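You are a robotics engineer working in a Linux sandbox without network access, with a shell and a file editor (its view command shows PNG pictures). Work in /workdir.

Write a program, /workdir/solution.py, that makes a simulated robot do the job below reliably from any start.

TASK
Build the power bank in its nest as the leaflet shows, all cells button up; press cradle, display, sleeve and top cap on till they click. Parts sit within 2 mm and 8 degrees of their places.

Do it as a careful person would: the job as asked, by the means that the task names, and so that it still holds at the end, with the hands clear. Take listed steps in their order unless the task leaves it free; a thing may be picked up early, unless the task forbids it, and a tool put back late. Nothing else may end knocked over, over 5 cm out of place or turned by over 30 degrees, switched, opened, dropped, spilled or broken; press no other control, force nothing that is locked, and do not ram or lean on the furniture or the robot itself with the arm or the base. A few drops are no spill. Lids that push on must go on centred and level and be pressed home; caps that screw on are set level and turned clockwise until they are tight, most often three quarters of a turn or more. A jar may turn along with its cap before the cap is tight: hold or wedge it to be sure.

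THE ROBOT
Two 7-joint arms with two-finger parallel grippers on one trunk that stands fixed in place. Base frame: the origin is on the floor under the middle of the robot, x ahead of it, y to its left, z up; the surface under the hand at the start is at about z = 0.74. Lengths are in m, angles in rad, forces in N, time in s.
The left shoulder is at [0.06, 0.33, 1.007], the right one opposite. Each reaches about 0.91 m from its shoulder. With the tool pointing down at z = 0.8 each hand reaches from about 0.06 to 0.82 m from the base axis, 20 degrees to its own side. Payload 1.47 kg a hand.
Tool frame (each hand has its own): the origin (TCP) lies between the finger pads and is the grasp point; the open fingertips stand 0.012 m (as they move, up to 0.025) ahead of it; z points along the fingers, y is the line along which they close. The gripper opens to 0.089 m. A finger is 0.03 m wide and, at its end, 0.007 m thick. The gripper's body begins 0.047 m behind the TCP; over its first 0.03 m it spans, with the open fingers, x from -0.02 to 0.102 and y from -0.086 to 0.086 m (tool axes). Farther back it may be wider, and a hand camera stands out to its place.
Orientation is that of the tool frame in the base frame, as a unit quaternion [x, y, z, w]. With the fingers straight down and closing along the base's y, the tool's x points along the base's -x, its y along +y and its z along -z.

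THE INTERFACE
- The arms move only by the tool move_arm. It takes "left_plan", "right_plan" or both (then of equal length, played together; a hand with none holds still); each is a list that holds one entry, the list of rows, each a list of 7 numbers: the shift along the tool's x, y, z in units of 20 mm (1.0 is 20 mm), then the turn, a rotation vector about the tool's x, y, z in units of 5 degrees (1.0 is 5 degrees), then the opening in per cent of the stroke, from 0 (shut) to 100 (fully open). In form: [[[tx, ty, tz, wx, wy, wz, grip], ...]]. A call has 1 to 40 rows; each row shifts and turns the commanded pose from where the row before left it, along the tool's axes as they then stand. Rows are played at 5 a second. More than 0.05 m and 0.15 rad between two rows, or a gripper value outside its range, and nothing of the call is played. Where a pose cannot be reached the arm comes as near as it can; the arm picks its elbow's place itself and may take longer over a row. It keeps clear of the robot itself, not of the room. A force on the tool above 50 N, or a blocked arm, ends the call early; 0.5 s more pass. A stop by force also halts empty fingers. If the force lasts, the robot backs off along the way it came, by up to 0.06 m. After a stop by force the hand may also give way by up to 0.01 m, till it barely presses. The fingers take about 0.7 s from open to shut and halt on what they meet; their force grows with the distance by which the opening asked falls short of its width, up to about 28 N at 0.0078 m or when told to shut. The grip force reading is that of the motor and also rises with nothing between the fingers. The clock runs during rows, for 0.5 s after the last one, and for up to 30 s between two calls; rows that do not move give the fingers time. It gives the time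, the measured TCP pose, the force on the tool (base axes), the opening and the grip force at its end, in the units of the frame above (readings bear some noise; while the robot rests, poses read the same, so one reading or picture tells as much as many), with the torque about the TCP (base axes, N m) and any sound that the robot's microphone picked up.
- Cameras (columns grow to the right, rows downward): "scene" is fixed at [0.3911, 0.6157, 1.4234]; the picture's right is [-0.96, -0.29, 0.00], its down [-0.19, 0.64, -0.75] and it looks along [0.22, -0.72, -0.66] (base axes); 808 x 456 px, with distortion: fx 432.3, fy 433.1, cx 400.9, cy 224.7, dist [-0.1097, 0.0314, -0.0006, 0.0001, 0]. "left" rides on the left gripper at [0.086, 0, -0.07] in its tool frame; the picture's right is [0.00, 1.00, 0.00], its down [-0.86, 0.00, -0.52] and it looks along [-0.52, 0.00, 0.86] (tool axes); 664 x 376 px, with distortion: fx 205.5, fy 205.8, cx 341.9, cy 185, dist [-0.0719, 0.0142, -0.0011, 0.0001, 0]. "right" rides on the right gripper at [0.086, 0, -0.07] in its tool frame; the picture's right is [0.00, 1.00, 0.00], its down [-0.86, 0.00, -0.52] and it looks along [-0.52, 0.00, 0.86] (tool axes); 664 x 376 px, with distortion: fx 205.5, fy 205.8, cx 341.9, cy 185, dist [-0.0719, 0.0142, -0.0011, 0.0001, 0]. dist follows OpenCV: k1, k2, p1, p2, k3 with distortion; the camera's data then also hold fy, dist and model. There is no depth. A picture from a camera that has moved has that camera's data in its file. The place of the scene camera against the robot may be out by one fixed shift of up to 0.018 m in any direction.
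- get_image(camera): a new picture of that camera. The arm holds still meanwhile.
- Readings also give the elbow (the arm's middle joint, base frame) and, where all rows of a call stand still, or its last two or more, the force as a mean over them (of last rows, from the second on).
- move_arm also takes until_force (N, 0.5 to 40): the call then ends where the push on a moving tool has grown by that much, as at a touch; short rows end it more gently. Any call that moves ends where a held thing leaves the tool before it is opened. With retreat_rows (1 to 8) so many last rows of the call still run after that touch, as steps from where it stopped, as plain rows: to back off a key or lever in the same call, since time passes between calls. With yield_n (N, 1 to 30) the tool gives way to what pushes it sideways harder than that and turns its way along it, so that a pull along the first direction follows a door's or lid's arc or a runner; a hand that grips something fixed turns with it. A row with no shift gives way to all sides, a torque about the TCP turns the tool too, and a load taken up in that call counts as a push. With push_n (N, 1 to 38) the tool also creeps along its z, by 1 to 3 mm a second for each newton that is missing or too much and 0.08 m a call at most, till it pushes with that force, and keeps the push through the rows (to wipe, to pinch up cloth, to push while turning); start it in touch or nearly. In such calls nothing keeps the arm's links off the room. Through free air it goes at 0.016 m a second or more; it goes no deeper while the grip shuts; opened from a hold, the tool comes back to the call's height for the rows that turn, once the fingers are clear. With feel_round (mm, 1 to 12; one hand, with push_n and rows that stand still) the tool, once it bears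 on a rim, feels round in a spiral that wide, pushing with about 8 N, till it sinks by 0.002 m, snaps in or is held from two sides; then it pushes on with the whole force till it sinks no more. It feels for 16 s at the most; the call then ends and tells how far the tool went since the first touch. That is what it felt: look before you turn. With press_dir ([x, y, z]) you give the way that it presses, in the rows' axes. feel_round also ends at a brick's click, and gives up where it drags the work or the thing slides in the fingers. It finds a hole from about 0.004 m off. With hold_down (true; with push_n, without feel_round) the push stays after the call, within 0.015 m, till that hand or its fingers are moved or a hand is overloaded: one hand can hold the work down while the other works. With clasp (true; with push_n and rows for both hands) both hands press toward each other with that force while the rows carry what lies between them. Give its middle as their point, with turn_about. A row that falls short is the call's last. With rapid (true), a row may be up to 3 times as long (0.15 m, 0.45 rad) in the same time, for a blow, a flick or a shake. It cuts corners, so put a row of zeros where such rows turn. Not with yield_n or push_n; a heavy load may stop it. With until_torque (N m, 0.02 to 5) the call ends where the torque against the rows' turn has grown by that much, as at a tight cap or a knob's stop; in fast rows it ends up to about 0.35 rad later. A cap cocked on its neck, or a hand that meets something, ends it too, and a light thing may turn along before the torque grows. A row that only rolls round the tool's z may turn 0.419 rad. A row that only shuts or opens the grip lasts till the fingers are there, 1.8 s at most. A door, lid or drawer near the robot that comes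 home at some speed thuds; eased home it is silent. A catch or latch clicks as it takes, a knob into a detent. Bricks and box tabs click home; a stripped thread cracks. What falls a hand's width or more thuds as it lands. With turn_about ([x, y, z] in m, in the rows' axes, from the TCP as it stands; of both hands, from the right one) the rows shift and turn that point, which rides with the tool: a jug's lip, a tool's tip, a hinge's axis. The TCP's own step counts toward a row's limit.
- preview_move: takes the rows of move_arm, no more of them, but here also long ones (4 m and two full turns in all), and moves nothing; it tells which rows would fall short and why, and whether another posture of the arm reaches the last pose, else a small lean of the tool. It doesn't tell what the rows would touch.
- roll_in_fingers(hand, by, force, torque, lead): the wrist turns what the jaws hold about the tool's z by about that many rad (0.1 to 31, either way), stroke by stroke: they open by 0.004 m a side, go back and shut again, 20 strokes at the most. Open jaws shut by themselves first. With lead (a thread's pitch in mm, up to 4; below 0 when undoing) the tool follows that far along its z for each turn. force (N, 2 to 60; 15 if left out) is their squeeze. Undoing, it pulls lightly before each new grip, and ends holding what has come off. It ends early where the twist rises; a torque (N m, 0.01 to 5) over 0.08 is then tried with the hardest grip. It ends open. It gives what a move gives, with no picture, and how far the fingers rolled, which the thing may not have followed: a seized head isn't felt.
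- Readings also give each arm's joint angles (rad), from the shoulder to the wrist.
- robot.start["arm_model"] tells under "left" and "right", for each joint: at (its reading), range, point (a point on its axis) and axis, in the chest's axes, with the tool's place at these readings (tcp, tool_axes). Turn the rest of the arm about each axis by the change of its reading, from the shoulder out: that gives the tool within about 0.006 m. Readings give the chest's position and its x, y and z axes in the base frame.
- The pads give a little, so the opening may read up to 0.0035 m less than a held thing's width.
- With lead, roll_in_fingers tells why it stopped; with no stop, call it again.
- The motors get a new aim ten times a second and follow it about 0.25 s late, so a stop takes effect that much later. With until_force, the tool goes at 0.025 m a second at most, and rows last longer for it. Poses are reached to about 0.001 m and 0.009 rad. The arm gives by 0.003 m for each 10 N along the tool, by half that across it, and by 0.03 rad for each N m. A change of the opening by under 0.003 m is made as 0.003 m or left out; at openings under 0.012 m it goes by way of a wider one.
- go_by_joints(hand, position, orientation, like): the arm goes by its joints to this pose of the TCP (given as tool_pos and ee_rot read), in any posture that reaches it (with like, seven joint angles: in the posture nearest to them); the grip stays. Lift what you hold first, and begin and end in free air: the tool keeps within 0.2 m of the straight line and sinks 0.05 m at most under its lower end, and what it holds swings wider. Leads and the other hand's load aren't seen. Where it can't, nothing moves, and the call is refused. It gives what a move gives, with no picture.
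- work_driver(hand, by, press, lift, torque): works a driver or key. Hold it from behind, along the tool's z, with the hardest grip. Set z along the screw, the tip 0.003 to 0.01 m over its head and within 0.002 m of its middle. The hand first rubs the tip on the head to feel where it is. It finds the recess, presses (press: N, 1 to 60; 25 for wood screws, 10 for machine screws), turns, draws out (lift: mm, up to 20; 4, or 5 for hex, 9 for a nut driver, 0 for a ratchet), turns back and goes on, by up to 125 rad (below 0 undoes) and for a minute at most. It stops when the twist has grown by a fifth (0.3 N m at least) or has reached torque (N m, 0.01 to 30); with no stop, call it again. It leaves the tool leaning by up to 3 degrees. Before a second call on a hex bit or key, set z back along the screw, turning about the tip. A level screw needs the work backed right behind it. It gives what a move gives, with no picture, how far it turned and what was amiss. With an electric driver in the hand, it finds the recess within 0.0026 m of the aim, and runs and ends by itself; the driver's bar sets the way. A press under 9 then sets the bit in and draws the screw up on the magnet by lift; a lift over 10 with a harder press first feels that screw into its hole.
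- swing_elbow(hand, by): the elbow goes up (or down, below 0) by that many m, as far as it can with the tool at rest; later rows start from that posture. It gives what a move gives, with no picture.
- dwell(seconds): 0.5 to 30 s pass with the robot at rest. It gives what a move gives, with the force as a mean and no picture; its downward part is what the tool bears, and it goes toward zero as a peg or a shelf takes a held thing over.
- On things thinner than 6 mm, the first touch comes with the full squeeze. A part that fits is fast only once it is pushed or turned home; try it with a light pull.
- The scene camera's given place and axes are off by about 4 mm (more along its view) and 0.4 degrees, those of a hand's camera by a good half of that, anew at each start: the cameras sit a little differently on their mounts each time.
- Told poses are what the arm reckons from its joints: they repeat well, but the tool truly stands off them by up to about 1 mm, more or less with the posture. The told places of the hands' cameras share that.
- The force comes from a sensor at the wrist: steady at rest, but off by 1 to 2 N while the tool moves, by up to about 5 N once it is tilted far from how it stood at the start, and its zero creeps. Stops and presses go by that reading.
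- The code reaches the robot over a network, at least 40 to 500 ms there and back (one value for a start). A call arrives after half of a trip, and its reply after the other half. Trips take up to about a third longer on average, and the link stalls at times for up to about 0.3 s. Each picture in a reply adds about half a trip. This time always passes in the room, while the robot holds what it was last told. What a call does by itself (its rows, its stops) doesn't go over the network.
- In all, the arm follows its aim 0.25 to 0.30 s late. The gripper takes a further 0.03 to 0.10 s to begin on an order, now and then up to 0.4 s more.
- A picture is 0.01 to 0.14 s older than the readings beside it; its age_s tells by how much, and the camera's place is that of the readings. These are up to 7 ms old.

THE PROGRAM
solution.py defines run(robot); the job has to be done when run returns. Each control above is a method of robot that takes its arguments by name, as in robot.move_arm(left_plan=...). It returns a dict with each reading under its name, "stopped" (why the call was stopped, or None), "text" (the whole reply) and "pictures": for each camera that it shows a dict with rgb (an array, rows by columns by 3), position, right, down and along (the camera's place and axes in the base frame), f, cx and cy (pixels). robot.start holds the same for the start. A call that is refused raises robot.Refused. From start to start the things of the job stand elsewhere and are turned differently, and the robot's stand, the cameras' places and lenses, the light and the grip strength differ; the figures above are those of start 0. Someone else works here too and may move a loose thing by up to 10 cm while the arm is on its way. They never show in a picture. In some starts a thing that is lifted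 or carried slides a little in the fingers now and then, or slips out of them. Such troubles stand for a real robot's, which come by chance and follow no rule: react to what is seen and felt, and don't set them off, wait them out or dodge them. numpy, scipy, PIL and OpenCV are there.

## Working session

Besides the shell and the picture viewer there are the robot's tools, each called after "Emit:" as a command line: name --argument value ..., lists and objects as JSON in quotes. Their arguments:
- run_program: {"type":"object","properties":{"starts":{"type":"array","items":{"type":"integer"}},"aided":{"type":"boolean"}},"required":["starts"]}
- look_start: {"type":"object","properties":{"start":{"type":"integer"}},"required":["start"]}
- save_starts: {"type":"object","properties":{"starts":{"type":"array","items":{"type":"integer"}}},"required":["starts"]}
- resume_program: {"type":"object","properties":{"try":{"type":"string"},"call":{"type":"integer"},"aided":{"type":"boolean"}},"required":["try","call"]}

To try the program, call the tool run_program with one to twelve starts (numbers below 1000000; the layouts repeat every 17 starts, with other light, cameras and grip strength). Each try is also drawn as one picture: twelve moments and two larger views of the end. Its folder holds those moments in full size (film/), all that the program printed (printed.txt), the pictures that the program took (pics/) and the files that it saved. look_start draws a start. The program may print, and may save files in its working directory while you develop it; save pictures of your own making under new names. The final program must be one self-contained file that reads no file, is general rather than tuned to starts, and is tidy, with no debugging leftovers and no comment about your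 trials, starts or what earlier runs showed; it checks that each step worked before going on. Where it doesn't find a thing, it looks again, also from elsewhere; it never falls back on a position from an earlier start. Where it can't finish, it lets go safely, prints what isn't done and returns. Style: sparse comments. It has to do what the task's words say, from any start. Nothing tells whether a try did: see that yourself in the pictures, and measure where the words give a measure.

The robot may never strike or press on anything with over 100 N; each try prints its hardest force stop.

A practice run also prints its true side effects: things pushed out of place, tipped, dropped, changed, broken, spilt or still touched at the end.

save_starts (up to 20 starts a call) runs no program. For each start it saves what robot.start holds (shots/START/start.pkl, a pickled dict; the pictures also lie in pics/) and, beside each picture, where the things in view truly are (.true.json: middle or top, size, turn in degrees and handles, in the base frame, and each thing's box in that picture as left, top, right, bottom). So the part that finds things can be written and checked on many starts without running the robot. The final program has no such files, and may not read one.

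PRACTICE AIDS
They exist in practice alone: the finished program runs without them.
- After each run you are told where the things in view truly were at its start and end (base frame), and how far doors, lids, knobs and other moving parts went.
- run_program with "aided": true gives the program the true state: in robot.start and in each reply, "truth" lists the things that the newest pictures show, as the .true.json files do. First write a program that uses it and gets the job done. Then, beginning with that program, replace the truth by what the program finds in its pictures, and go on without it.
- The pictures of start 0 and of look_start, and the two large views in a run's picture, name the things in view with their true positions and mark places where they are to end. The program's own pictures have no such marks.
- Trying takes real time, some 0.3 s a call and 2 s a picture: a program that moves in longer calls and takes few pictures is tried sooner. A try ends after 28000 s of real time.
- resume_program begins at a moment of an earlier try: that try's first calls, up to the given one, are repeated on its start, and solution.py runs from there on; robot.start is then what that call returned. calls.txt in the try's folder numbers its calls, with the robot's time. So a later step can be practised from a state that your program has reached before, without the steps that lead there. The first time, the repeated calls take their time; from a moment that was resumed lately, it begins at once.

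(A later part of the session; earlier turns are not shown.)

```bash
cd /workdir; ls; ls runs | tail -20; ls runs/019_start15 runs/019_start15/pics; cat dev/exp2.py; wc -l src/*.py
```

```text
dev
pics
runs
shots
solution.py
src
start0
015_start7
015_start8
015_start9
016_start11
016_start4
016_start6
017_start0
017_start10
017_start12
017_start13
017_start14
017_start15
017_start16
017_start2
017_start3
017_start4
017_start5
017_start8
018_start15
019_start15
runs/019_start15:
calls.txt
dev.txt
film
film.png
log.pkl
obs.pkl
pics
printed.txt
solution.py

runs/019_start15/pics:
397_right.json
397_right.png
400_right.json
400_right.png
404_right.json
404_right.png
407_right.json
407_right.png
def build(self):
    arm = self.arms[1]; arm.aim, arm.jaws = arm.T.copy(), arm.opening
    sl, = self.bench.all(SLEEVE)
    for a in (0, 90, 180, 270):
        for pitch in (10, 0, -10):
            tool = downward(sl.top + 0.045 * UP, yaw_of(sl.T) + a, pitch) @ shift(0.04)
            if arm.chain.solve(tool) is not None:
                self.travel(arm, tool, STROKE); self.observe(sl, [arm.look()], (1, 1, 1, 1, 1, 1)); log('view', a, pitch); break
Builder.build = build
  100 src/a_core.py
   85 src/b_mesh.py
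  156 src/c_parts.py
  237 src/d_vision.py
  162 src/e_arm.py
  285 src/f_find.py
  178 src/g_plan.py
  423 src/h_build.py
 1626 total
```

```bash
cd /workdir; cat src/h_build.py
```

```text
# ---------------------------------------------------------------- the job

# In mm: the place in the frame of the support, the heights above it at which the part meets a rim, the height under
# which it is surely in, and the height from which it may be let slide home.
Step = collections.namedtuple('Step', 'kind support place rims seated drop')
STEPS = [Step(PLATE, BASE, (0, 0, 9.8), (3.5,), 3.05, 2.8),
         Step(CRADLE, BASE, (0, 0, 9.8), (4,), 2.4, 0),
         *[Step(CELL, CRADLE, (x, y, 2.8), (65, 25), 19, 15) for x, y in SITES],
         Step(SPACER, CRADLE, (0, 0, 59), (9,), 2, 0),
         *[Step(BAR, SPACER, (0, y, 8.8), (11, 2), 1, 0) for y in (PITCH / 2, -PITCH / 2)],
         Step(BOARD, SPACER, (0, 0, 16.7), (3,), 1.4, 0),
         Step(DISPLAY, BOARD, (6, 0, 1.7), (2.5,), 2.2, 0),
         Step(BUTTON, BOARD, (28.9, 0, 1.7), (2.5,), 1.1, 0),
         Step(SLEEVE, SPACER, (0, 0, -59), (79, 28), 4, 0),
         Step(CAP, SLEEVE, (0, 0, 78), (4,), 3, 0)]
CLICKING = (CRADLE, DISPLAY, SLEEVE, CAP)
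# Places (x, y to the hand's own side) and pitches from which each hand looks over the table, in two rounds.
OUTLOOKS = (((0.42, 0.3, -10), (0.66, 0.3, -15), (0.66, 0.1, -15), (0.42, 0.1, -10)),
            ((0.34, 0.22, 0), (0.52, 0.38, -10), (0.68, 0.2, -25), (0.54, 0.18, -10), (0.54, 0.02, -10)))


class Builder:
    def __init__(self, robot):
        self.arms = [Arm(robot, 'left'), Arm(robot, 'right')]
        self.bench, self.nest, self.stack, self.parked = None, None, [], set()

    # ---- moving about

    def clear_of_all(self, arm, tool):
        points = gripper_corners(tool, 0.0)
        if arm.load:
            points = np.r_[points, apply(tool @ arm.held, arm.load.kind.shape.corners)]
        ceiling = self.bench.ceiling(arm.load) if self.stack else 0.83
        return raised(tool, max(0, ceiling - points[:, 2].min()))

    def travel(self, arm, tool, jaws=None):
        """Goes over everything to this pose, or to as far above it as is safe."""
        self.park(self.arms[arm is self.arms[0]])
        self.parked.discard(arm)
        self.fly(arm, tool, jaws)

    def park(self, arm):
        if arm not in self.parked:
            self.fly(arm, downward((0.33, 0.33 * arm.side, 1.0), 100 * arm.side), None)
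            self.parked.add(arm)

    def fly(self, arm, tool, jaws):
        start, end = self.clear_of_all(arm, arm.aim), self.clear_of_all(arm, tool)
        if norm(rotvec(inv(start) @ end)) < 0.3 and norm(end[:3, 3] - start[:3, 3]) < 0.12 and abs(arm.joints[2]) < 0.15:
            return arm.go(start, start, end, jaws=jaws)
        joints, first, sag = arm.chain.solve(end, 0.015), arm.chain.solve(start, 0.015), 0
        if joints is None:
            raise Trouble('a pose is out of reach')
        if first is not None:
            way = [arm.chain.forward(first + share * (joints - first))[0] for share in np.linspace(0, 1, 9)]
            sag = max(0, max(self.clear_of_all(arm, T)[2, 3] - T[2, 3] for T in way) - 0.005)
        if start[2, 3] + sag > arm.aim[2, 3] + 0.003:
            arm.go(raised(start, sag))
        arm.by_joints(raised(end, sag), joints)
        arm.go(end, jaws=jaws)

    def hover(self, arm, tool, point, distance, jaws=None):
        """Goes to a pose turned like the tool from which the camera looks steeply down on the point."""
        for slant, height in ((0.35, 1), (0.7, 1), (1.0, 1), (1.0, 0.8), (0.0, 1), (0.0, 0.8)):
            ray = unit(slant * (tool @ CAMERA)[:3, 2] + (1 - slant) * tool[:3, 2])
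            view = pose(point - height * distance * ray - (tool @ CAMERA)[:3, 3]) @ tool
            view[:3, 3] += ray / min(ray[2], -0.6) * (self.clear_of_all(arm, view)[2, 3] - view[2, 3])
            view = self.clear_of_all(arm, view)
            leaflet = apply(self.bench.leaflet.T, dots(LEAFLET))
            if arm.chain.solve(view) is not None and clearance(view, STROKE, leaflet) > 0.015 and self.bench.has_room_for(view):
                return self.travel(arm, view, jaws)
        self.travel(arm, tool, jaws)

    # ---- looking

    def survey(self, outlooks):
        pictures = {}
        for arm in sorted(self.arms, key=lambda arm: arm in self.parked):
            for x, y, pitch in outlooks:
                self.travel(arm, downward((x, y * arm.side, 0.92), 180, pitch), None if arm.jaws == STROKE else STROKE)
                pictures[arm.look()] = arm
        return pictures

    def calibrate(self, arm, pictures, nest_views=()):
        """Finds how the camera sits on its mount, from the open fingers and from opposite views of the nest."""
        fingers = []
        for picture in pictures:
            whole, picture.hand = picture.hand, apply(picture.tool, Shape(linkage_faces(picture.opening)).quads)
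            match = fit(Shape(finger_faces(picture.opening)), picture.tool, [picture], (4, 4, 4, 0.3, 0.3, 0.3))
            fingers.append(offsets(CAMERA @ inv(picture.frame) @ match.T))
            picture.hand = whole
        fingers = twist(np.median(fingers, 0) * UNITS)
        seen = [CAMERA @ inv(picture.frame) @ self.observe(self.nest, [picture], (3, 3, 3, 1, 1, 1)).T
                for picture in nest_views]

        def misfit(x):
            error = twist(x * UNITS)
            nests = [picture.tool @ error @ T for picture, T in zip(nest_views, seen)]
            return np.concatenate([x / (3, 3, 3, 0.2, 0.2, 0.2),
                                   offsets(error @ fingers) / (0.12, 0.04, 0.15, 0.12, 0.3, 0.1),
                                   *(offsets(inv(a) @ b) / (0.15, 0.15, 1, 0.4, 0.4, 1)
                                     for a, b in zip(nests, nests[1:]))])

        arm.mount = twist(least_squares(misfit, np.zeros(6)).x * UNITS) @ CAMERA
        log('calibrate', arm.hand, offsets(arm.mount @ inv(CAMERA)), quiet=True)
        for picture in (*pictures, *nest_views):
            picture.frame = picture.tool @ arm.mount

    def get_ready(self):
        """Calibrates the cameras and finds the nest and all the parts."""
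        pictures = self.survey(OUTLOOKS[0])
        own = {arm: [picture for picture in pictures if pictures[picture] is arm] for arm in self.arms}
        for arm in self.arms:
            self.calibrate(arm, own[arm])
        pictures = list(pictures)
        self.bench = Bench(pictures)
        self.find_all(pictures)
        if NEST in self.bench.missing():
            raise Trouble('the nest is not to be seen')
        self.nest, = self.bench.all(NEST)
        self.nest.T = self.nest.T @ spin('z', 180 * (self.nest.T[1, 0] > 0))
        for i, arm in enumerate(sorted(self.arms, key=lambda arm: arm in self.parked)):
            views = []
            for yaw in (90, 270):
                self.travel(arm, arm.chain.within_reach(downward(self.nest.T[:3, 3] + 0.11 * UP, yaw) @ shift(-0.05)))
                views.append(arm.look())
            self.calibrate(arm, own[arm], views)
            seen = levelled(self.observe(self.nest, views, (3, 3, 3, 0, 0, 1)).T)
            log('nest', arm.hand, seen[:3, 3] / MM, round(yaw_of(seen), 2))
            self.nest.T = self.nest.T if i else seen
            arm.rebase(self.nest.T[:3, 3] - seen[:3, 3])
        self.bench.table = self.nest.T[2, 3] - MAT
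        for thing in self.bench.things:
            thing.T = self.bench.settled(thing.kind, thing.T)
        self.bench.stands = [Thing(STANDS[kind], thing.T) for kind in STANDS for thing in self.bench.all(kind)]
        self.stack = [Thing(BASE, self.nest.T)]
        self.bench.things += self.stack

    def find_all(self, pictures, hunches=()):
        self.bench.search_all(pictures, hunches)
        if self.bench.missing():
            log('missing', [kind.name for kind in self.bench.missing()])
            self.bench.search_all([*pictures, *self.survey(OUTLOOKS[1])], hunches)

    def review(self, step):
        """Empties the hands and finds the loose things anew."""
        self.put_aside()
        pictures = list(self.survey(OUTLOOKS[0]))
        hunches = [thing for thing in self.bench.things if thing not in (self.nest, *self.stack)]
        if any(thing.lost and norm((thing.middle - self.nest.middle)[:2]) < 0.06 for thing in hunches):
            hunches += [Thing(step.kind, raised(self.seat(step), rim * MM)) for rim in (0, step.rims[-1])]
        self.bench.things = [self.nest, *self.stack]
        self.find_all(pictures, hunches)

    def observe(self, thing, pictures, leeway, starts=(), pivot=None):
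        near = [other for other in self.bench.things if other is not thing and norm(other.middle - thing.middle) < 0.16]
        starts = starts or [thing.T]
        matches = [fit(thing.kind.shape, T, pictures, leeway, cover=quads_of(near), pivot=pivot) for T in starts]
        for match, T in zip(matches, starts):
            match.T = match.T @ spin('z', 0 if thing.kind.period else -yaw_of(inv(T) @ match.T))
            match.score -= 0.02 * (T is not starts[0])
        return best_of(matches)

    def sight(self, thing, grasp):
        """Looks closely at a loose thing; tells whether it lies as the grasp was planned for."""
        arm, kind, before = grasp.arm, thing.kind, thing.T
        self.hover(arm, thing.T @ grasp.hold, thing.top, 0.12, grasp.opening)
        pictures, flat = [arm.look()], self.bench.lies_flat(kind, thing.T)
        if not flat or tilt_of(arm.aim) < 150:
            self.travel(arm, thing.T @ grasp.hold)
            pictures.append(arm.look())
        starts = [thing.T] + [kind.turned(thing.T, turn) for turn in LOOK_ALIKES.get(kind, ())]
        match = self.observe(thing, pictures, (4, 4, 0.2, 0, 0, 5) if flat else (4, 4, 2, 6, 6, 6), starts)
        if match.score < 0.8 * kind.good:
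            starts = [shift(x, y) @ T for x, y in circle(0, 0, 0.007, 5) for T in starts]
            match = best_of([match, self.observe(thing, pictures, (4, 4, 1, 4, 4, 10), starts)])
        log('sight', kind.name, round(float(match.score), 2), offsets(inv(before) @ match.T), apply(match.T, kind.shape.middle) / MM, tilt_of(match.T).round(1), len(pictures))
        doubted = sum(norm(decoy.middle - thing.middle) < 0.008 for decoy in self.bench.decoys)
        if match.score < (0.7 - 0.15 * doubted) * kind.good:
            self.bench.decoys.append(thing)
            raise Trouble(f'the {kind.name} is not where it was seen')
        thing.T, thing.score = self.bench.settled(kind, match.T) if flat else levelled(match.T), match.score
        change = offsets(inv(before @ grasp.hold) @ thing.T @ grasp.hold)
        return norm(change[:3]) < 6 and norm(change[3:]) < 10

    def check_load(self, arm, picture):
        """Corrects the pose of what the hand holds, which may have slid in the fingers."""
        thing, tool = arm.load, picture.tool
        plumb = spin('y', np.degrees(np.arctan2(-tool[2, 0], -tool[2, 2])))
        thing.T, pads = tool @ arm.held, tool @ shift(z=tip_ahead(arm.opening) - 4 * MM) @ plumb
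        matches = [self.observe(thing, [picture], (0.5, 0.25, sink, 1, pitch, 0.3), pivot=pads)
                   for sink, pitch in ((0.15, 0.6), (5, 0.6), (5, 8))]
        chosen = np.argmax([match.score - 0.025 * i for i, match in enumerate(matches)])
        log('in hand', thing.kind.name, np.array([m.score for m in matches]), 'SLID' * int(chosen), offsets(inv(pads) @ matches[chosen].T @ inv(thing.T) @ pads))
        thing.T = matches[chosen].T
        arm.held = inv(tool) @ thing.T

    def seat(self, step):
        support, = (thing for thing in self.stack if thing.kind is step.support)
        return support.T @ pose(np.multiply(step.place, MM))

    def track(self, step, pictures):
        """Corrects where the step's support stands, with all that is on it."""
        upper = self.stack[[thing.kind for thing in self.stack].index(step.support):]
        T = upper[0].T
        whole = Shape([(corners, thing.kind.name + shade) for thing in upper for corners, (_, shade)
                       in zip(apply(inv(T) @ thing.T, thing.kind.shape.quads) / MM, thing.kind.shape.faces)])
        others = [thing for thing in self.bench.things if thing not in upper and norm(thing.middle - T[:3, 3]) < 0.25]
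        match = fit(whole, T, pictures, (2, 2, 0.2, 0, 0, 1), cover=quads_of(others), rounds=6)
        log('track', step.support.name, round(float(match.score), 2), offsets(inv(T) @ match.T)[[0, 1, 2, 5]], offsets(inv(self.nest.T) @ match.T)[[0, 1, 5]])
        if match.score < 0.15:
            raise Trouble(f'the {step.support.name} is not to be seen in the nest')
        correction = shift(*match.T[:2, 3], T[2, 3]) @ spin('z', yaw_of(match.T)) @ inv(T)
        for thing in upper:
            thing.T = correction @ thing.T

    def inspect(self, arm, step, thing):
        """Looks at a part that was let go, if need be from above too; tells whether it is in its place."""
        pictures, top = [], shift(z=thing.kind.size[2])
        for heights in ((0,), (0, 4, 10, 16, 22)):
            thing.T = self.seat(step)
            if pictures:
                self.hover(arm, arm.aim, thing.top, 0.13)
            pictures.append(arm.look())
            self.track(step, pictures)
            seat = self.seat(step)
            match = self.observe(thing, pictures, (1, 1, 1.5, 3, 3, 3), [raised(seat, h * MM) for h in heights])
            thing.T, error = match.T, offsets(inv(seat @ top) @ match.T @ top)
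            log('inspect', thing.kind.name, round(float(match.score), 2), error)
            if match.score > 0.5 * thing.kind.good and max(norm(error[:2]), abs(error[2]), norm(error[3:]) / 3) < 1.8:
                return True
        return False

    # ---- handling

    def pick(self, thing, grasp):
        arm, tool = grasp.arm, thing.T @ grasp.hold
        away = backed_off(tool, grasp.opening, thing.kind, thing.T)
        above = self.clear_of_all(arm, away)
        arm.go(above, above, away)
        match = self.observe(thing, [arm.look()], (2, 2, 0.2, 0.5, 0.5, 3))
        log('last look', round(float(match.score), 2), offsets(inv(thing.T) @ match.T))
        if match.score < 0.45 * thing.score or norm(apply(match.T, thing.kind.shape.middle) - thing.middle) > 3 * MM:
            raise Trouble(f'the {thing.kind.name} has moved')
        if arm.move(tool, stride=0.004, until_force=5):
            arm.trim(tool[2, 3])
        reached = norm(offsets(inv(tool) @ arm.T)[[0, 2]]) < 2
        if reached:
            arm.move(jaws=grasp.width - 0.009)
        log('gripped', round(arm.opening / MM, 1), offsets(inv(tool) @ arm.T)[:3], arm.force)
        if not reached or abs(arm.opening - grasp.width) > 1.3 * MM + 0.01 * grasp.width:
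            arm.go(away, jaws=grasp.opening)
            raise Trouble(f'the {thing.kind.name} was missed')
        miss = offsets(inv(tool) @ arm.T) * (1, 0, 1, 0, 1, 0)
        arm.load, arm.held, arm.width = thing, inv(grasp.hold @ twist(miss * UNITS)), arm.opening

    def release(self, arm, gap):
        thing, arm.load = arm.load, None
        thing.T = arm.T @ arm.held
        away = backed_off(arm.aim, arm.opening + gap, thing.kind, thing.T)
        arm.go(away, self.clear_of_all(arm, away), jaws=arm.opening + gap, stride=0.02)

    def set_down(self, arm, goal):
        thing = arm.load
        self.travel(arm, goal @ inv(arm.held))
        self.check_load(arm, arm.look())
        tool = goal @ inv(arm.held)
        arm.go(self.clear_of_all(arm, tool), raised(tool, 0.015))
        arm.move(raised(tool, -0.004), stride=1.2 * MM, until_force=2)
        log('set down', offsets(inv(tool) @ arm.T)[:3], arm.force)
        self.release(arm, 0.011)
        thing.T = goal

    def put_aside(self):
        for arm in [arm for arm in self.arms if arm.load]:
            planner, hold = Planner(self.bench, [arm], arm.load, arm.T @ arm.held), inv(arm.held)
            places = planner.free_stands() + planner.free_places(levelled(pose(R=planner.T[:3, :3]), 60))
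            costs = [min(planner.strain(arm, T, hold), 100) + 20 * (i >= len(planner.free_stands()))
                     + min(planner.crowding(raised(T, 4 * MM), hold, arm.width + 0.006, MM), 50)
                     for i, T in enumerate(places)]
            self.set_down(arm, places[np.argmin(costs)])

    def lower(self, arm, step, home):
        """Lowers the part to its place, feeling for the way at a rim; tells whether it went in."""
        def height(T):
            return (T[2, 3] - home[2, 3]) / MM

        points, end = Planner(self.bench, self.arms, arm.load).points, -4
        if step.kind is CELL:
            end = next((h for h in range(2, step.drop)
                        if clearance(raised(home, h * MM), arm.opening + 0.004, points) > 1.5 * MM), step.drop)
        for _ in step.rims:
            heights = [height(arm.aim)]
            while heights[-1] > end:
                near = any(-4 < heights[-1] - rim < 5 for rim in (*step.rims, 0))
                heights.append(max(end, heights[-1] - (1.3 if near else 4.5)))
            arm.move(*(raised(home, h * MM) for h in heights), until_force=3)
            log('lower', (arm.T[:3, 3] - home[:3, 3]) / MM, arm.force)
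            before = height(arm.T)
            if before < step.seated:
                return True
            arm.feel()
            log('FEEL', (arm.T[:3, 3] - home[:3, 3]) / MM, arm.force, arm.stopped[28:70])
            if height(arm.T) < step.seated + 0.3 or height(arm.T) > before - 1.5:
                break
            home = raised(arm.aim, -height(arm.aim) * MM)
        return height(arm.T) < step.seated + 0.3

    def insert(self, arm, step, turn):
        def home():
            return self.seat(step) @ turn @ inv(arm.held)

        clicks, start = arm.clicks, (step.rims[0] + 4) * MM
        for x, y in [(0, 0)] + circle(0, 0, 0.8 * MM, 3):
            top = np.r_[self.seat(step)[:2, 3], max(thing.top[2] for thing in self.stack)]
            self.hover(arm, home(), top, 0.14)
            picture = arm.look()
            self.check_load(arm, picture)
            self.track(step, [picture])
            above = self.clear_of_all(arm, raised(home(), start))
            arm.go(above, above, raised(home(), start))
            self.check_load(arm, arm.look())
            if self.lower(arm, step, shift(x, y) @ home()):
                if step.kind in CLICKING and arm.clicks == clicks:
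                    arm.push(36, home()[2, 3] - 3 * MM)
                return arm.clicks > clicks
            arm.go(raised(arm.aim, home()[2, 3] + start - arm.aim[2, 3]), stride=0.005)
        raise Trouble(f'the {step.kind.name} does not go in')

    def press(self, arm, step, thing):
        """Presses a part home with the fingertips; tells whether it got there."""
        kind, clicks = step.kind, arm.clicks
        opening = 0.039 if kind is SLEEVE else 0.0
        top = np.r_[thing.top[:2], self.seat(step)[2, 3] + (0.0104 if kind is SPACER else kind.size[2])]
        tool = downward(top + tip_ahead(opening) * UP, yaw_of(self.nest.T) + 90 + 90 * arm.side)
        self.travel(arm, tool, opening)
        arm.move(raised(tool, -0.004), stride=2 * MM, until_force=3)
        log('TOUCH', (arm.T[:3, 3] - tool[:3, 3]) / MM, arm.force)
        gap = (arm.T[2, 3] - tool[2, 3]) / MM
        if kind in CLICKING and gap < step.seated + 1 and arm.clicks == clicks:
            arm.push(41, tool[2, 3] - 3 * MM)
        elif kind not in CLICKING and 1 < gap < step.seated + 3:
            arm.push(20, tool[2, 3])
        return arm.clicks > clicks if kind in CLICKING else abs(arm.T[2, 3] - tool[2, 3]) < 1.5 * MM

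    # ---- the steps

    def plan(self, step):
        """A part for this step and a grasp that brings it to its place or, failing that, to a better place."""
        goals = [self.seat(step) @ spin('z', yaw) for yaw in range(0, 360, step.kind.period or 45)]
        loose = [thing for thing in self.bench.all(step.kind) if thing not in self.stack]
        for thing in sorted(loose, key=lambda thing: norm(thing.middle - self.nest.middle) + (tilt_of(thing.T) > 20)):
            planner = Planner(self.bench, self.arms, thing)
            grasp = planner.best(goals, step.drop * MM) if tilt_of(thing.T) < 50 else None
            if not grasp or grasp.cost > 10:
                detour = planner.stand_up()
                then = detour and Planner(self.bench, self.arms, thing, detour.goal).best(goals, step.drop * MM)
                if then and (not grasp or then.cost < grasp.cost - 6):
                    return thing, detour, False
            if grasp:
                return thing, grasp, True
            if detour := planner.lay_down():
                return thing, detour, False
        raise Trouble(f'the {step.kind.name} ' + ('cannot be taken hold of' if loose else 'is not to be seen'))

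    def advance(self, step):
        """One go at a step; tells whether the part is in its place by now."""
        thing, grasp, direct = self.plan(step)
        arm, turn = grasp.arm, inv(self.seat(step)) @ grasp.goal
        log('grasp', arm.hand, 'direct' if direct else 'STAGE', round(grasp.cost, 1), grasp.hold[:3, 3] / MM, round(180 - tilt_of(thing.T @ grasp.hold)), round(grasp.width / MM))
        if not self.sight(thing, grasp):
            return False
        self.pick(thing, grasp)
        if not direct:
            self.set_down(arm, grasp.goal)
            return False
        done = self.insert(arm, step, turn)
        self.release(arm, 0.004)
        if step.kind not in CLICKING:
            done = self.inspect(arm, step, thing)
        seat = self.seat(step)
        if not done and step.kind in (*CLICKING, CELL, SPACER) and norm(thing.middle[:2] - seat[:2, 3]) < 3 * MM:
            done = self.press(arm, step, thing)
        if not done:
            raise Trouble(f'the {step.kind.name} is not home')
        error = offsets(inv(seat) @ thing.T) * (1, 1, 0, 0, 0, 1) * (step.kind in (PLATE, SPACER, BAR, BOARD))
        thing.T = seat @ twist(error * UNITS)
        self.stack.append(thing)
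        return True

    def build(self):
        """Works through the steps, looking over the table again after each mishap."""
        mishaps, goes, in_doubt = 0, 0, False
        while len(self.stack) <= len(STEPS) and mishaps < 6 and goes < 16:
            goes += 1
            try:
                if not self.stack:
                    self.get_ready()
                step = STEPS[len(self.stack) - 1]
                if in_doubt:
                    self.review(step)
                in_doubt = False
                log.save(self)
                if self.advance(step):
                    mishaps = goes = 0
            except Trouble as trouble:
                print(f'{trouble}; looking again')
                log('TROUBLE', trouble)
                mishaps, in_doubt = mishaps + 1, True


def run(robot):
    builder = Builder(robot)
    for action in (builder.build, builder.put_aside, *(functools.partial(builder.park, arm) for arm in builder.arms)):
        try:
            action()
        except Exception as error:
            log.trace()
            print(f'stopped: {error!r}')
    left = [step.kind.name for step in STEPS[max(len(builder.stack) - 1, 0):]]
    print('not done: ' + ', '.join(left) if left else 'the power bank is built')
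```

```bash
cd /workdir; cat src/a_core.py src/b_mesh.py src/c_parts.py
```

```text
"""Builds the power bank in its nest: plate, cradle, cells, spacer, bars, board, display, button, sleeve, cap."""
import collections
import functools
import itertools
import re

import cv2
import numpy as np
from numpy.linalg import inv
from scipy import fft
from scipy.optimize import least_squares
from scipy.spatial import cKDTree
from scipy.spatial.transform import Rotation

MM = 1e-3
UP = np.array([0.0, 0.0, 1.0])
UNITS = np.repeat([MM, np.pi / 180], 3)
STROKE = 0.0888
MAT, STAND = 0.006, 0.008


class Trouble(Exception):
    """A step did not work out."""


# ---------------------------------------------------------------- geometry

def unit(v):
    return np.asarray(v, float) / np.linalg.norm(v)


def norm(v):
    return float(np.linalg.norm(v))


def pose(p=(0, 0, 0), R=None):
    T = np.eye(4)
    T[:3, 3] = p
    if R is not None:
        T[:3, :3] = R
    return T


def shift(x=0.0, y=0.0, z=0.0):
    return pose((x, y, z))


def raised(T, height):
    return shift(z=height) @ T


def spin(axis, degrees):
    return pose(R=Rotation.from_euler(axis, degrees, degrees=True).as_matrix())


def twist(v):
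    return pose(v[:3], Rotation.from_rotvec(v[3:]).as_matrix())


def apply(T, points):
    return np.asarray(points, float) @ T[:3, :3].T + T[:3, 3]


def rotvec(T):
    return Rotation.from_matrix(T[:3, :3]).as_rotvec()


def offsets(T):
    """A small displacement in mm and degrees."""
    return np.r_[T[:3, 3], rotvec(T)] / UNITS


def yaw_of(T):
    return np.degrees(np.arctan2(T[1, 0], T[0, 0]))


def tilt_of(T):
    return np.degrees(np.arccos(np.clip(T[2, 2], -1, 1)))


def wrap(degrees, period=360.0):
    return (degrees + period / 2) % period - period / 2


def levelled(T, limit=2.5):
    """T with the axis that is within `limit` degrees of the vertical made vertical."""
    axis = T[:3, np.abs(T[2, :3]).argmax()]
    turn = np.cross(axis * np.sign(axis[2]), UP)
    turn = turn * np.arcsin(norm(turn)) / (norm(turn) + 1e-12)
    return pose(T[:3, 3], Rotation.from_rotvec(turn).as_matrix() @ T[:3, :3]) if norm(turn) < np.radians(limit) else T


def downward(p, yaw=0.0, pitch=0.0):
    """Tool pose with the fingers down; pitch swings them away from the camera's side."""
    return pose(p) @ spin('z', yaw) @ spin('y', 180 - pitch)


def tip_ahead(opening):
    """How far the fingertips stand ahead of the TCP."""
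    return np.sqrt(0.055 ** 2 - (0.0355 - (STROKE - opening) / 2) ** 2) - 0.030


# ---------------------------------------------------------------- shapes
# A face is (four corners in mm, anticlockwise from outside, name of its shade).

def flat(x0, x1, y0, y1, z, shade):
    (x0, x1), (y0, y1) = sorted((x0, x1)), sorted((y0, y1))
    return [([(x0, y0, z), (x1, y0, z), (x1, y1, z), (x0, y1, z)], shade)]


def walls(outline, z0, z1, shade, facets=4):
    faces = []
    for a, b in zip(outline, outline[1:] + outline[:1]):
        facing = int(np.round(np.arctan2(b[1] - a[1], b[0] - a[0]) / (2 * np.pi) * facets + 1e-3)) % facets
        faces.append(([(*a, z0), (*b, z0), (*b, z1), (*a, z1)], f'{shade}:{facing}'))
    return faces


def lid(outline, z, shade):
    n = len(outline)
    return [([(*outline[k], z) for k in (i, i + 1, n - 2 - i, n - 1 - i)], shade) for i in range(n // 2 - 1)]


def band(outer, z0, inner, z1, shade):
    return [([(*outer[i - 1], z0), (*outer[i], z0), (*inner[i], z1), (*inner[i - 1], z1)], shade)
            for i in range(len(outer))]


def oblong(x, y, half_x, half_y):
    return [(x - half_x, y - half_y), (x + half_x, y - half_y), (x + half_x, y + half_y), (x - half_x, y + half_y)]


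def bevelled(x0, x1, half, cut):
    near = [(x0, cut - half), (x0 + cut, -half), (x1 - cut, -half), (x1, cut - half)]
    return near + [(x, -y) for x, y in near[::-1]]


def circle(x, y, radius, n=16):
    radius = radius * (1 + (np.pi / n) ** 2 / 3)
    return [(x + radius * np.cos(a), y + radius * np.sin(a)) for a in np.arange(n) * 2 * np.pi / n]


def prism(outline, z0, z1, shade, side=None, facets=4):
    return (lid(outline, z1, shade) + walls(outline, z0, z1, side or shade, facets)
            + lid(outline[::-1], z0, (side or shade) + ':under'))


def block(x0, x1, y0, y1, z0, z1, shade, side=None):
    return prism(oblong((x0 + x1) / 2, (y0 + y1) / 2, abs(x1 - x0) / 2, abs(y1 - y0) / 2), z0, z1, shade, side)


def pierced(half_x, half_y, holes, z, shade):
    """A level face with oblong holes (x, y, half_x, half_y)."""
    cuts = sorted({-half_x, half_x, *(round(h[0] + s * h[2], 3) for h in holes for s in (-1, 1))})
    faces = []
    for x0, x1 in zip(cuts, cuts[1:]):
        ends = sorted([-half_y, half_y] + [h[1] + s * h[3] for h in holes for s in (-1, 1)
                                           if abs((x0 + x1) / 2 - h[0]) < h[2]])
        for y0, y1 in zip(ends[::2], ends[1::2]):
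            faces += flat(x0, x1, y0, y1, z, shade)
    return faces


def grille(half_x, half_y, holes, z0, z1, shade, inner, side=None, x=0.0):
    faces = pierced(half_x, half_y, holes, z1, shade)
    faces += [(corners[::-1], name) for corners, name in pierced(half_x, half_y, holes, z0, shade + ':under')]
    faces += walls(oblong(0, 0, half_x, half_y), z0, z1, side or shade)
    for hole in holes:
        faces += walls(oblong(*hole)[::-1], z0, z1, inner)
    return moved(faces, x=x)


def moved(faces, x=0.0, y=0.0, z=0.0):
    return [(np.add(corners, (x, y, z)), shade) for corners, shade in faces]


class Shape:
    def __init__(self, faces):
        self.faces = faces
        self.shades = sorted({shade for _, shade in faces})
        self.quads = np.array([corners for corners, _ in faces], float) * MM
        self.group = np.array([self.shades.index(shade) for _, shade in faces])
        self.low, self.high = self.quads.min((0, 1)), self.quads.max((0, 1))
        self.middle = (self.low + self.high) / 2
        self.corners = np.array(list(itertools.product(*zip(self.low, self.high))))


# ---------------------------------------------------------------- the parts, in mm

PITCH = 20.4
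SITES = [((i - 1.5) * PITCH, (j - 0.5) * PITCH) for i in range(4) for j in range(2)]
CORNERS = list(itertools.product((-1, 1), repeat=2))


def base_faces():
    faces = prism(oblong(0, 0, 43.8, 23.5), 3.5, 9.8, 'base')
    for x in (-PITCH, PITCH):
        faces += prism(circle(x, 0, 1.5, 8), 9.8, 12.5, 'pin', facets=1)
    return faces


def nest_faces():
    faces = prism(oblong(0, 0, 61.6, 41.7), 0, 3.5, 'nest') + base_faces()
    for i, j in CORNERS:
        faces += block(i * 44.2, i * 49.9, j * 9.8, j * 29.6, 3.5, 8.3, 'stop')
        faces += block(i * 30.3, i * 44.2, j * 23.9, j * 29.6, 3.5, 8.3, 'stop')
    return faces


def rack_faces():
    tube = grille(14.8, 14.8, [(0, 0, 10, 10)], 0, 20.1, 'rack', 'well')
    return [face for i in range(4) for j in range(2) for face in moved(tube, (i - 1.5) * 41.5, (j - 0.5) * 45.5)]


def plate_faces():
    faces = prism(oblong(0, 0, 39.5, 19.2), 0, 1.55, 'plate')
    for x, y in SITES:
        faces += prism(circle(x, y, 4.37), 1.55, 3.5, 'pad', facets=1)
    for x in (-PITCH, PITCH):
        faces += lid(circle(x, 0, 1.7, 10), 1.57, 'eye')
    return faces


def cradle_faces():
    return grille(41.45, 21.1, [(x, y, 9.56, 9.56) for x, y in SITES], 0, 28, 'cradle', 'pocket')


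def cell_faces():
    side, end = circle(0, 0, 9, 20), circle(0, 0, 8.4, 20)
    return (lid(end[::-1], 0, 'foot') + band(end, 0, side, 0.5, 'wrap') + band(side, 0.5, side, 63.7, 'wrap')
            + band(side, 63.7, end, 64.2, 'shoulder') + lid(end, 64.2, 'shoulder')
            + lid(circle(0, 0, 7.1, 20), 64.22, 'ring') + prism(circle(0, 0, 3.6, 12), 64.2, 65.3, 'pole', facets=1))


def spacer_faces():
    faces = grille(41.3, 20.9, [(x, y, 9.7, 9.7) for x, y in SITES], 0, 8, 'rib', 'bay', 'spacer')
    faces += grille(41.3, 20.9, [(0, y, 39.8, 5.7) for y in (-PITCH / 2, PITCH / 2)], 8, 10.4, 'spacer', 'spacer')
    for i, j in CORNERS:
        faces += block(i * 39.3, i * 41.3, j * 12, j * 20.9, 10.4, 19.7, 'spacer')
        faces += block(i * 32.5, i * 39.3, j * 18.75, j * 20.9, 10.4, 19.7, 'spacer')
        faces += block(i * 33.5, i * 39.3, j * 16.1, j * 18.75, 10.4, 16.7, 'ledge')
    return faces


def bar_faces():
    return prism(oblong(0, 0, 39, 4.95), 0, 1.15, 'bar') + prism(oblong(0, 0, 6.9, 1.1), 1.15, 7.6, 'bar')


def board_faces():
    faces = prism(oblong(0, 0, 38.7, 18.35), 0, 1.6, 'border') + lid(oblong(0, 0, 38.2, 17.85), 1.62, 'board')
    for y in (-8, 8):
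        faces += prism(oblong(-26, y, 7.05, 3.35), 1.6, 11.8, 'port') + lid(oblong(-26, y, 6.55, 2.85), 11.82, 'mouth')
    for x, half_x, half_y in ((6, 12.35, 7.3), (28.9, 4.87, 4.87)):
        faces += grille(half_x + 1.15, half_y + 1.15, [(0, 0, half_x, half_y)], 1.6, 4.1, 'socket', 'socket', x=x)
    return faces


def display_faces():
    faces = prism(oblong(0, 0, 12, 6.9), 0, 9.5, 'screen', 'case')
    for i, j in CORNERS:
        faces += band(circle(i * 3.5, j * 2, 2.75, 10), 9.52, circle(i * 3.5, j * 2, 1.4, 10), 9.52, 'digit')
    return faces


def button_faces():
    return prism(circle(0, 0, 4.25), 0, 10.1, 'button', facets=1)


def sleeve_faces():
    return grille(43.65, 23.2, [(0, 0, 42.15, 21.7)], 0, 82, 'rim', 'lining', 'sleeve')


def cap_faces():
    holes = [(-26.2, -7.85, 6.5, 2.8), (-26.2, 7.85, 6.5, 2.8), (6.2, 0, 9.9, 4.75), (29.2, 0, 3.6, 3.6)]
    outline, hole = oblong(0, 0, 43.55, 23.3), circle(29.2, 0, 3.6)
    faces = grille(43.55, 23.3, holes, 11.3, 12.95, 'cap', 'window') + walls(outline, 4, 11.3, 'cap')
    faces += band(circle(29.2, 0, 5.4), 12.95, hole, 12.95, 'cap') + walls(hole[::-1], 11.3, 12.95, 'window')
    faces += grille(41.95, 21.7, [(0, 0, 40.75, 20.5)], 0, 11.3, 'lip', 'lip')
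    faces += band(oblong(0, 0, 41.95, 21.7), 4, outline, 4, 'lip') + lid(oblong(-26.2, 0, 6.5, 2.2), 12.97, 'print')
    for i, hole in enumerate(holes):
        faces += lid(oblong(*hole), 11.3, f'view{i}')
    return faces


def finger_faces(opening):
    tip, y = tip_ahead(opening) / MM - 0.9, opening / 2 / MM
    layers = ((bevelled(tip - 37.7, tip - 0.3, 14.7, 1.7), 0, 1.5), (bevelled(tip - 38, tip, 16.1, 1.7), 1.5, 6.9),
              (bevelled(tip - 48, tip - 7.8, 7.8, 3), 6.9, 14))
    return [(np.roll(corners, -1, 1), shade) for side in (-1, 1) for outline, y0, y1 in layers
            for corners, shade in prism(outline, *sorted((side * (y + y0), side * (y + y1))), 'finger')]


def linkage_faces(opening):
    tip, y = tip_ahead(opening) / MM, opening / 2 / MM
    link = [(y + 4, tip - 38), (y + 1, tip - 46), (13, -76), (50, -76), (y + 42, tip - 64), (y + 17, tip - 38)]
    return block(-22, 22, -48, 48, -90, -47, 'body') + [
        (np.roll(corners, 1, 1), shade) for side in (-1, 1)
        for corners, shade in prism([(side * a, b) for a, b in link[::side]], -15, 15.5, 'link')]


def leaflet_faces():
    return [(apply(spin('y', 28), corners), shade) for corners, shade in block(0, 2, -225, 225, 0, 300, 'page')]


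UPRIGHT, FLIPPED = [np.eye(4)], [spin('x', 180)]
ON_SIDE, ON_END = [spin('x', 90), spin('x', -90)], [spin('y', 90), spin('y', -90)]
TUMBLES = (UPRIGHT, ON_SIDE, FLIPPED, ON_END)


class Kind:
    """A sort of thing. `tone` covers `share` of it from above, its outline is sharpest `level` mm up, `period` is
    the turn that leaves it looking the same, `good` the score that tells it from others and `contrast` the least
    step in colour round its outline."""

    def __init__(self, name, faces, tone='', share=1, level=0, period=180, good=1, contrast=1, rests=(UPRIGHT,), count=1):
        self.name, self.shape, self.tone, self.share, self.level = name, Shape(faces), tone, share, level * MM
        self.period, self.good, self.contrast, self.rests, self.count = period, good, contrast, rests, count
        self.size = self.shape.high - self.shape.low

    def turned(self, T, turn):
        return T @ pose(self.shape.middle) @ turn @ pose(-self.shape.middle)


BASE, LEAFLET = Kind('base', base_faces()), Kind('leaflet', leaflet_faces())
NEST = Kind('nest', nest_faces(), 'grey', 0.9, 3.5, 180, 0.6)
RACK = Kind('rack', rack_faces(), 'pink', 0.4, 20, 180, 0.6)
PLATE = Kind('contact plate', plate_faces(), 'pale', 0.7, 7, 180, 0.55, 25)
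CRADLE = Kind('cradle', cradle_faces(), 'black', 0.75, 28, 180, 0.5, 5, (UPRIGHT, ON_SIDE[:1], ON_END[:1]))
CELL = Kind('cell', cell_faces(), 'teal', 0.9, 9, 0, 0.36, 9, count=8)
SPACER = Kind('spacer', spacer_faces(), 'pale', 0.5, 10, 180, 0.6, 20, TUMBLES)
BAR = Kind('contact bar', bar_faces(), 'warm', 0.8, 7, 180, 0.55, 30, count=2)
BOARD = Kind('charging board', board_faces(), 'blue', 0.7, 7, 360, 0.4, 25)
DISPLAY = Kind('display', display_faces(), 'grey', 0.8, 10, 180, 0.35, 24, TUMBLES)
BUTTON = Kind('button', button_faces(), 'red', 0.6, 8, 0, 0.5, 35, (UPRIGHT, ON_SIDE[:1]))
SLEEVE = Kind('sleeve', sleeve_faces(), 'grey', 0.9, 82, 180, 0.5, 7, (ON_SIDE[:1], UPRIGHT, ON_END[:1]))
CAP = Kind('top cap', cap_faces(), 'dark', 0.8, 13, 360, 0.45, 20, TUMBLES[:3])
STANDS = {kind: Kind('stand', prism(oblong(0, 0, *kind.size[:2] / MM * 0.35), -STAND / MM, 0, 'stand'))
          for kind in (PLATE, BAR, BOARD)}
LOOK_ALIKES = {CELL: FLIPPED, SPACER: FLIPPED, BOARD: [spin('z', 180)], SLEEVE: [spin('y', 90)],
               CAP: [spin(axis, 180) for axis in 'xyz']}
KINDS = (NEST, RACK, CELL, BOARD, BAR, BUTTON, SPACER, PLATE, CRADLE, SLEEVE, CAP, DISPLAY)
```

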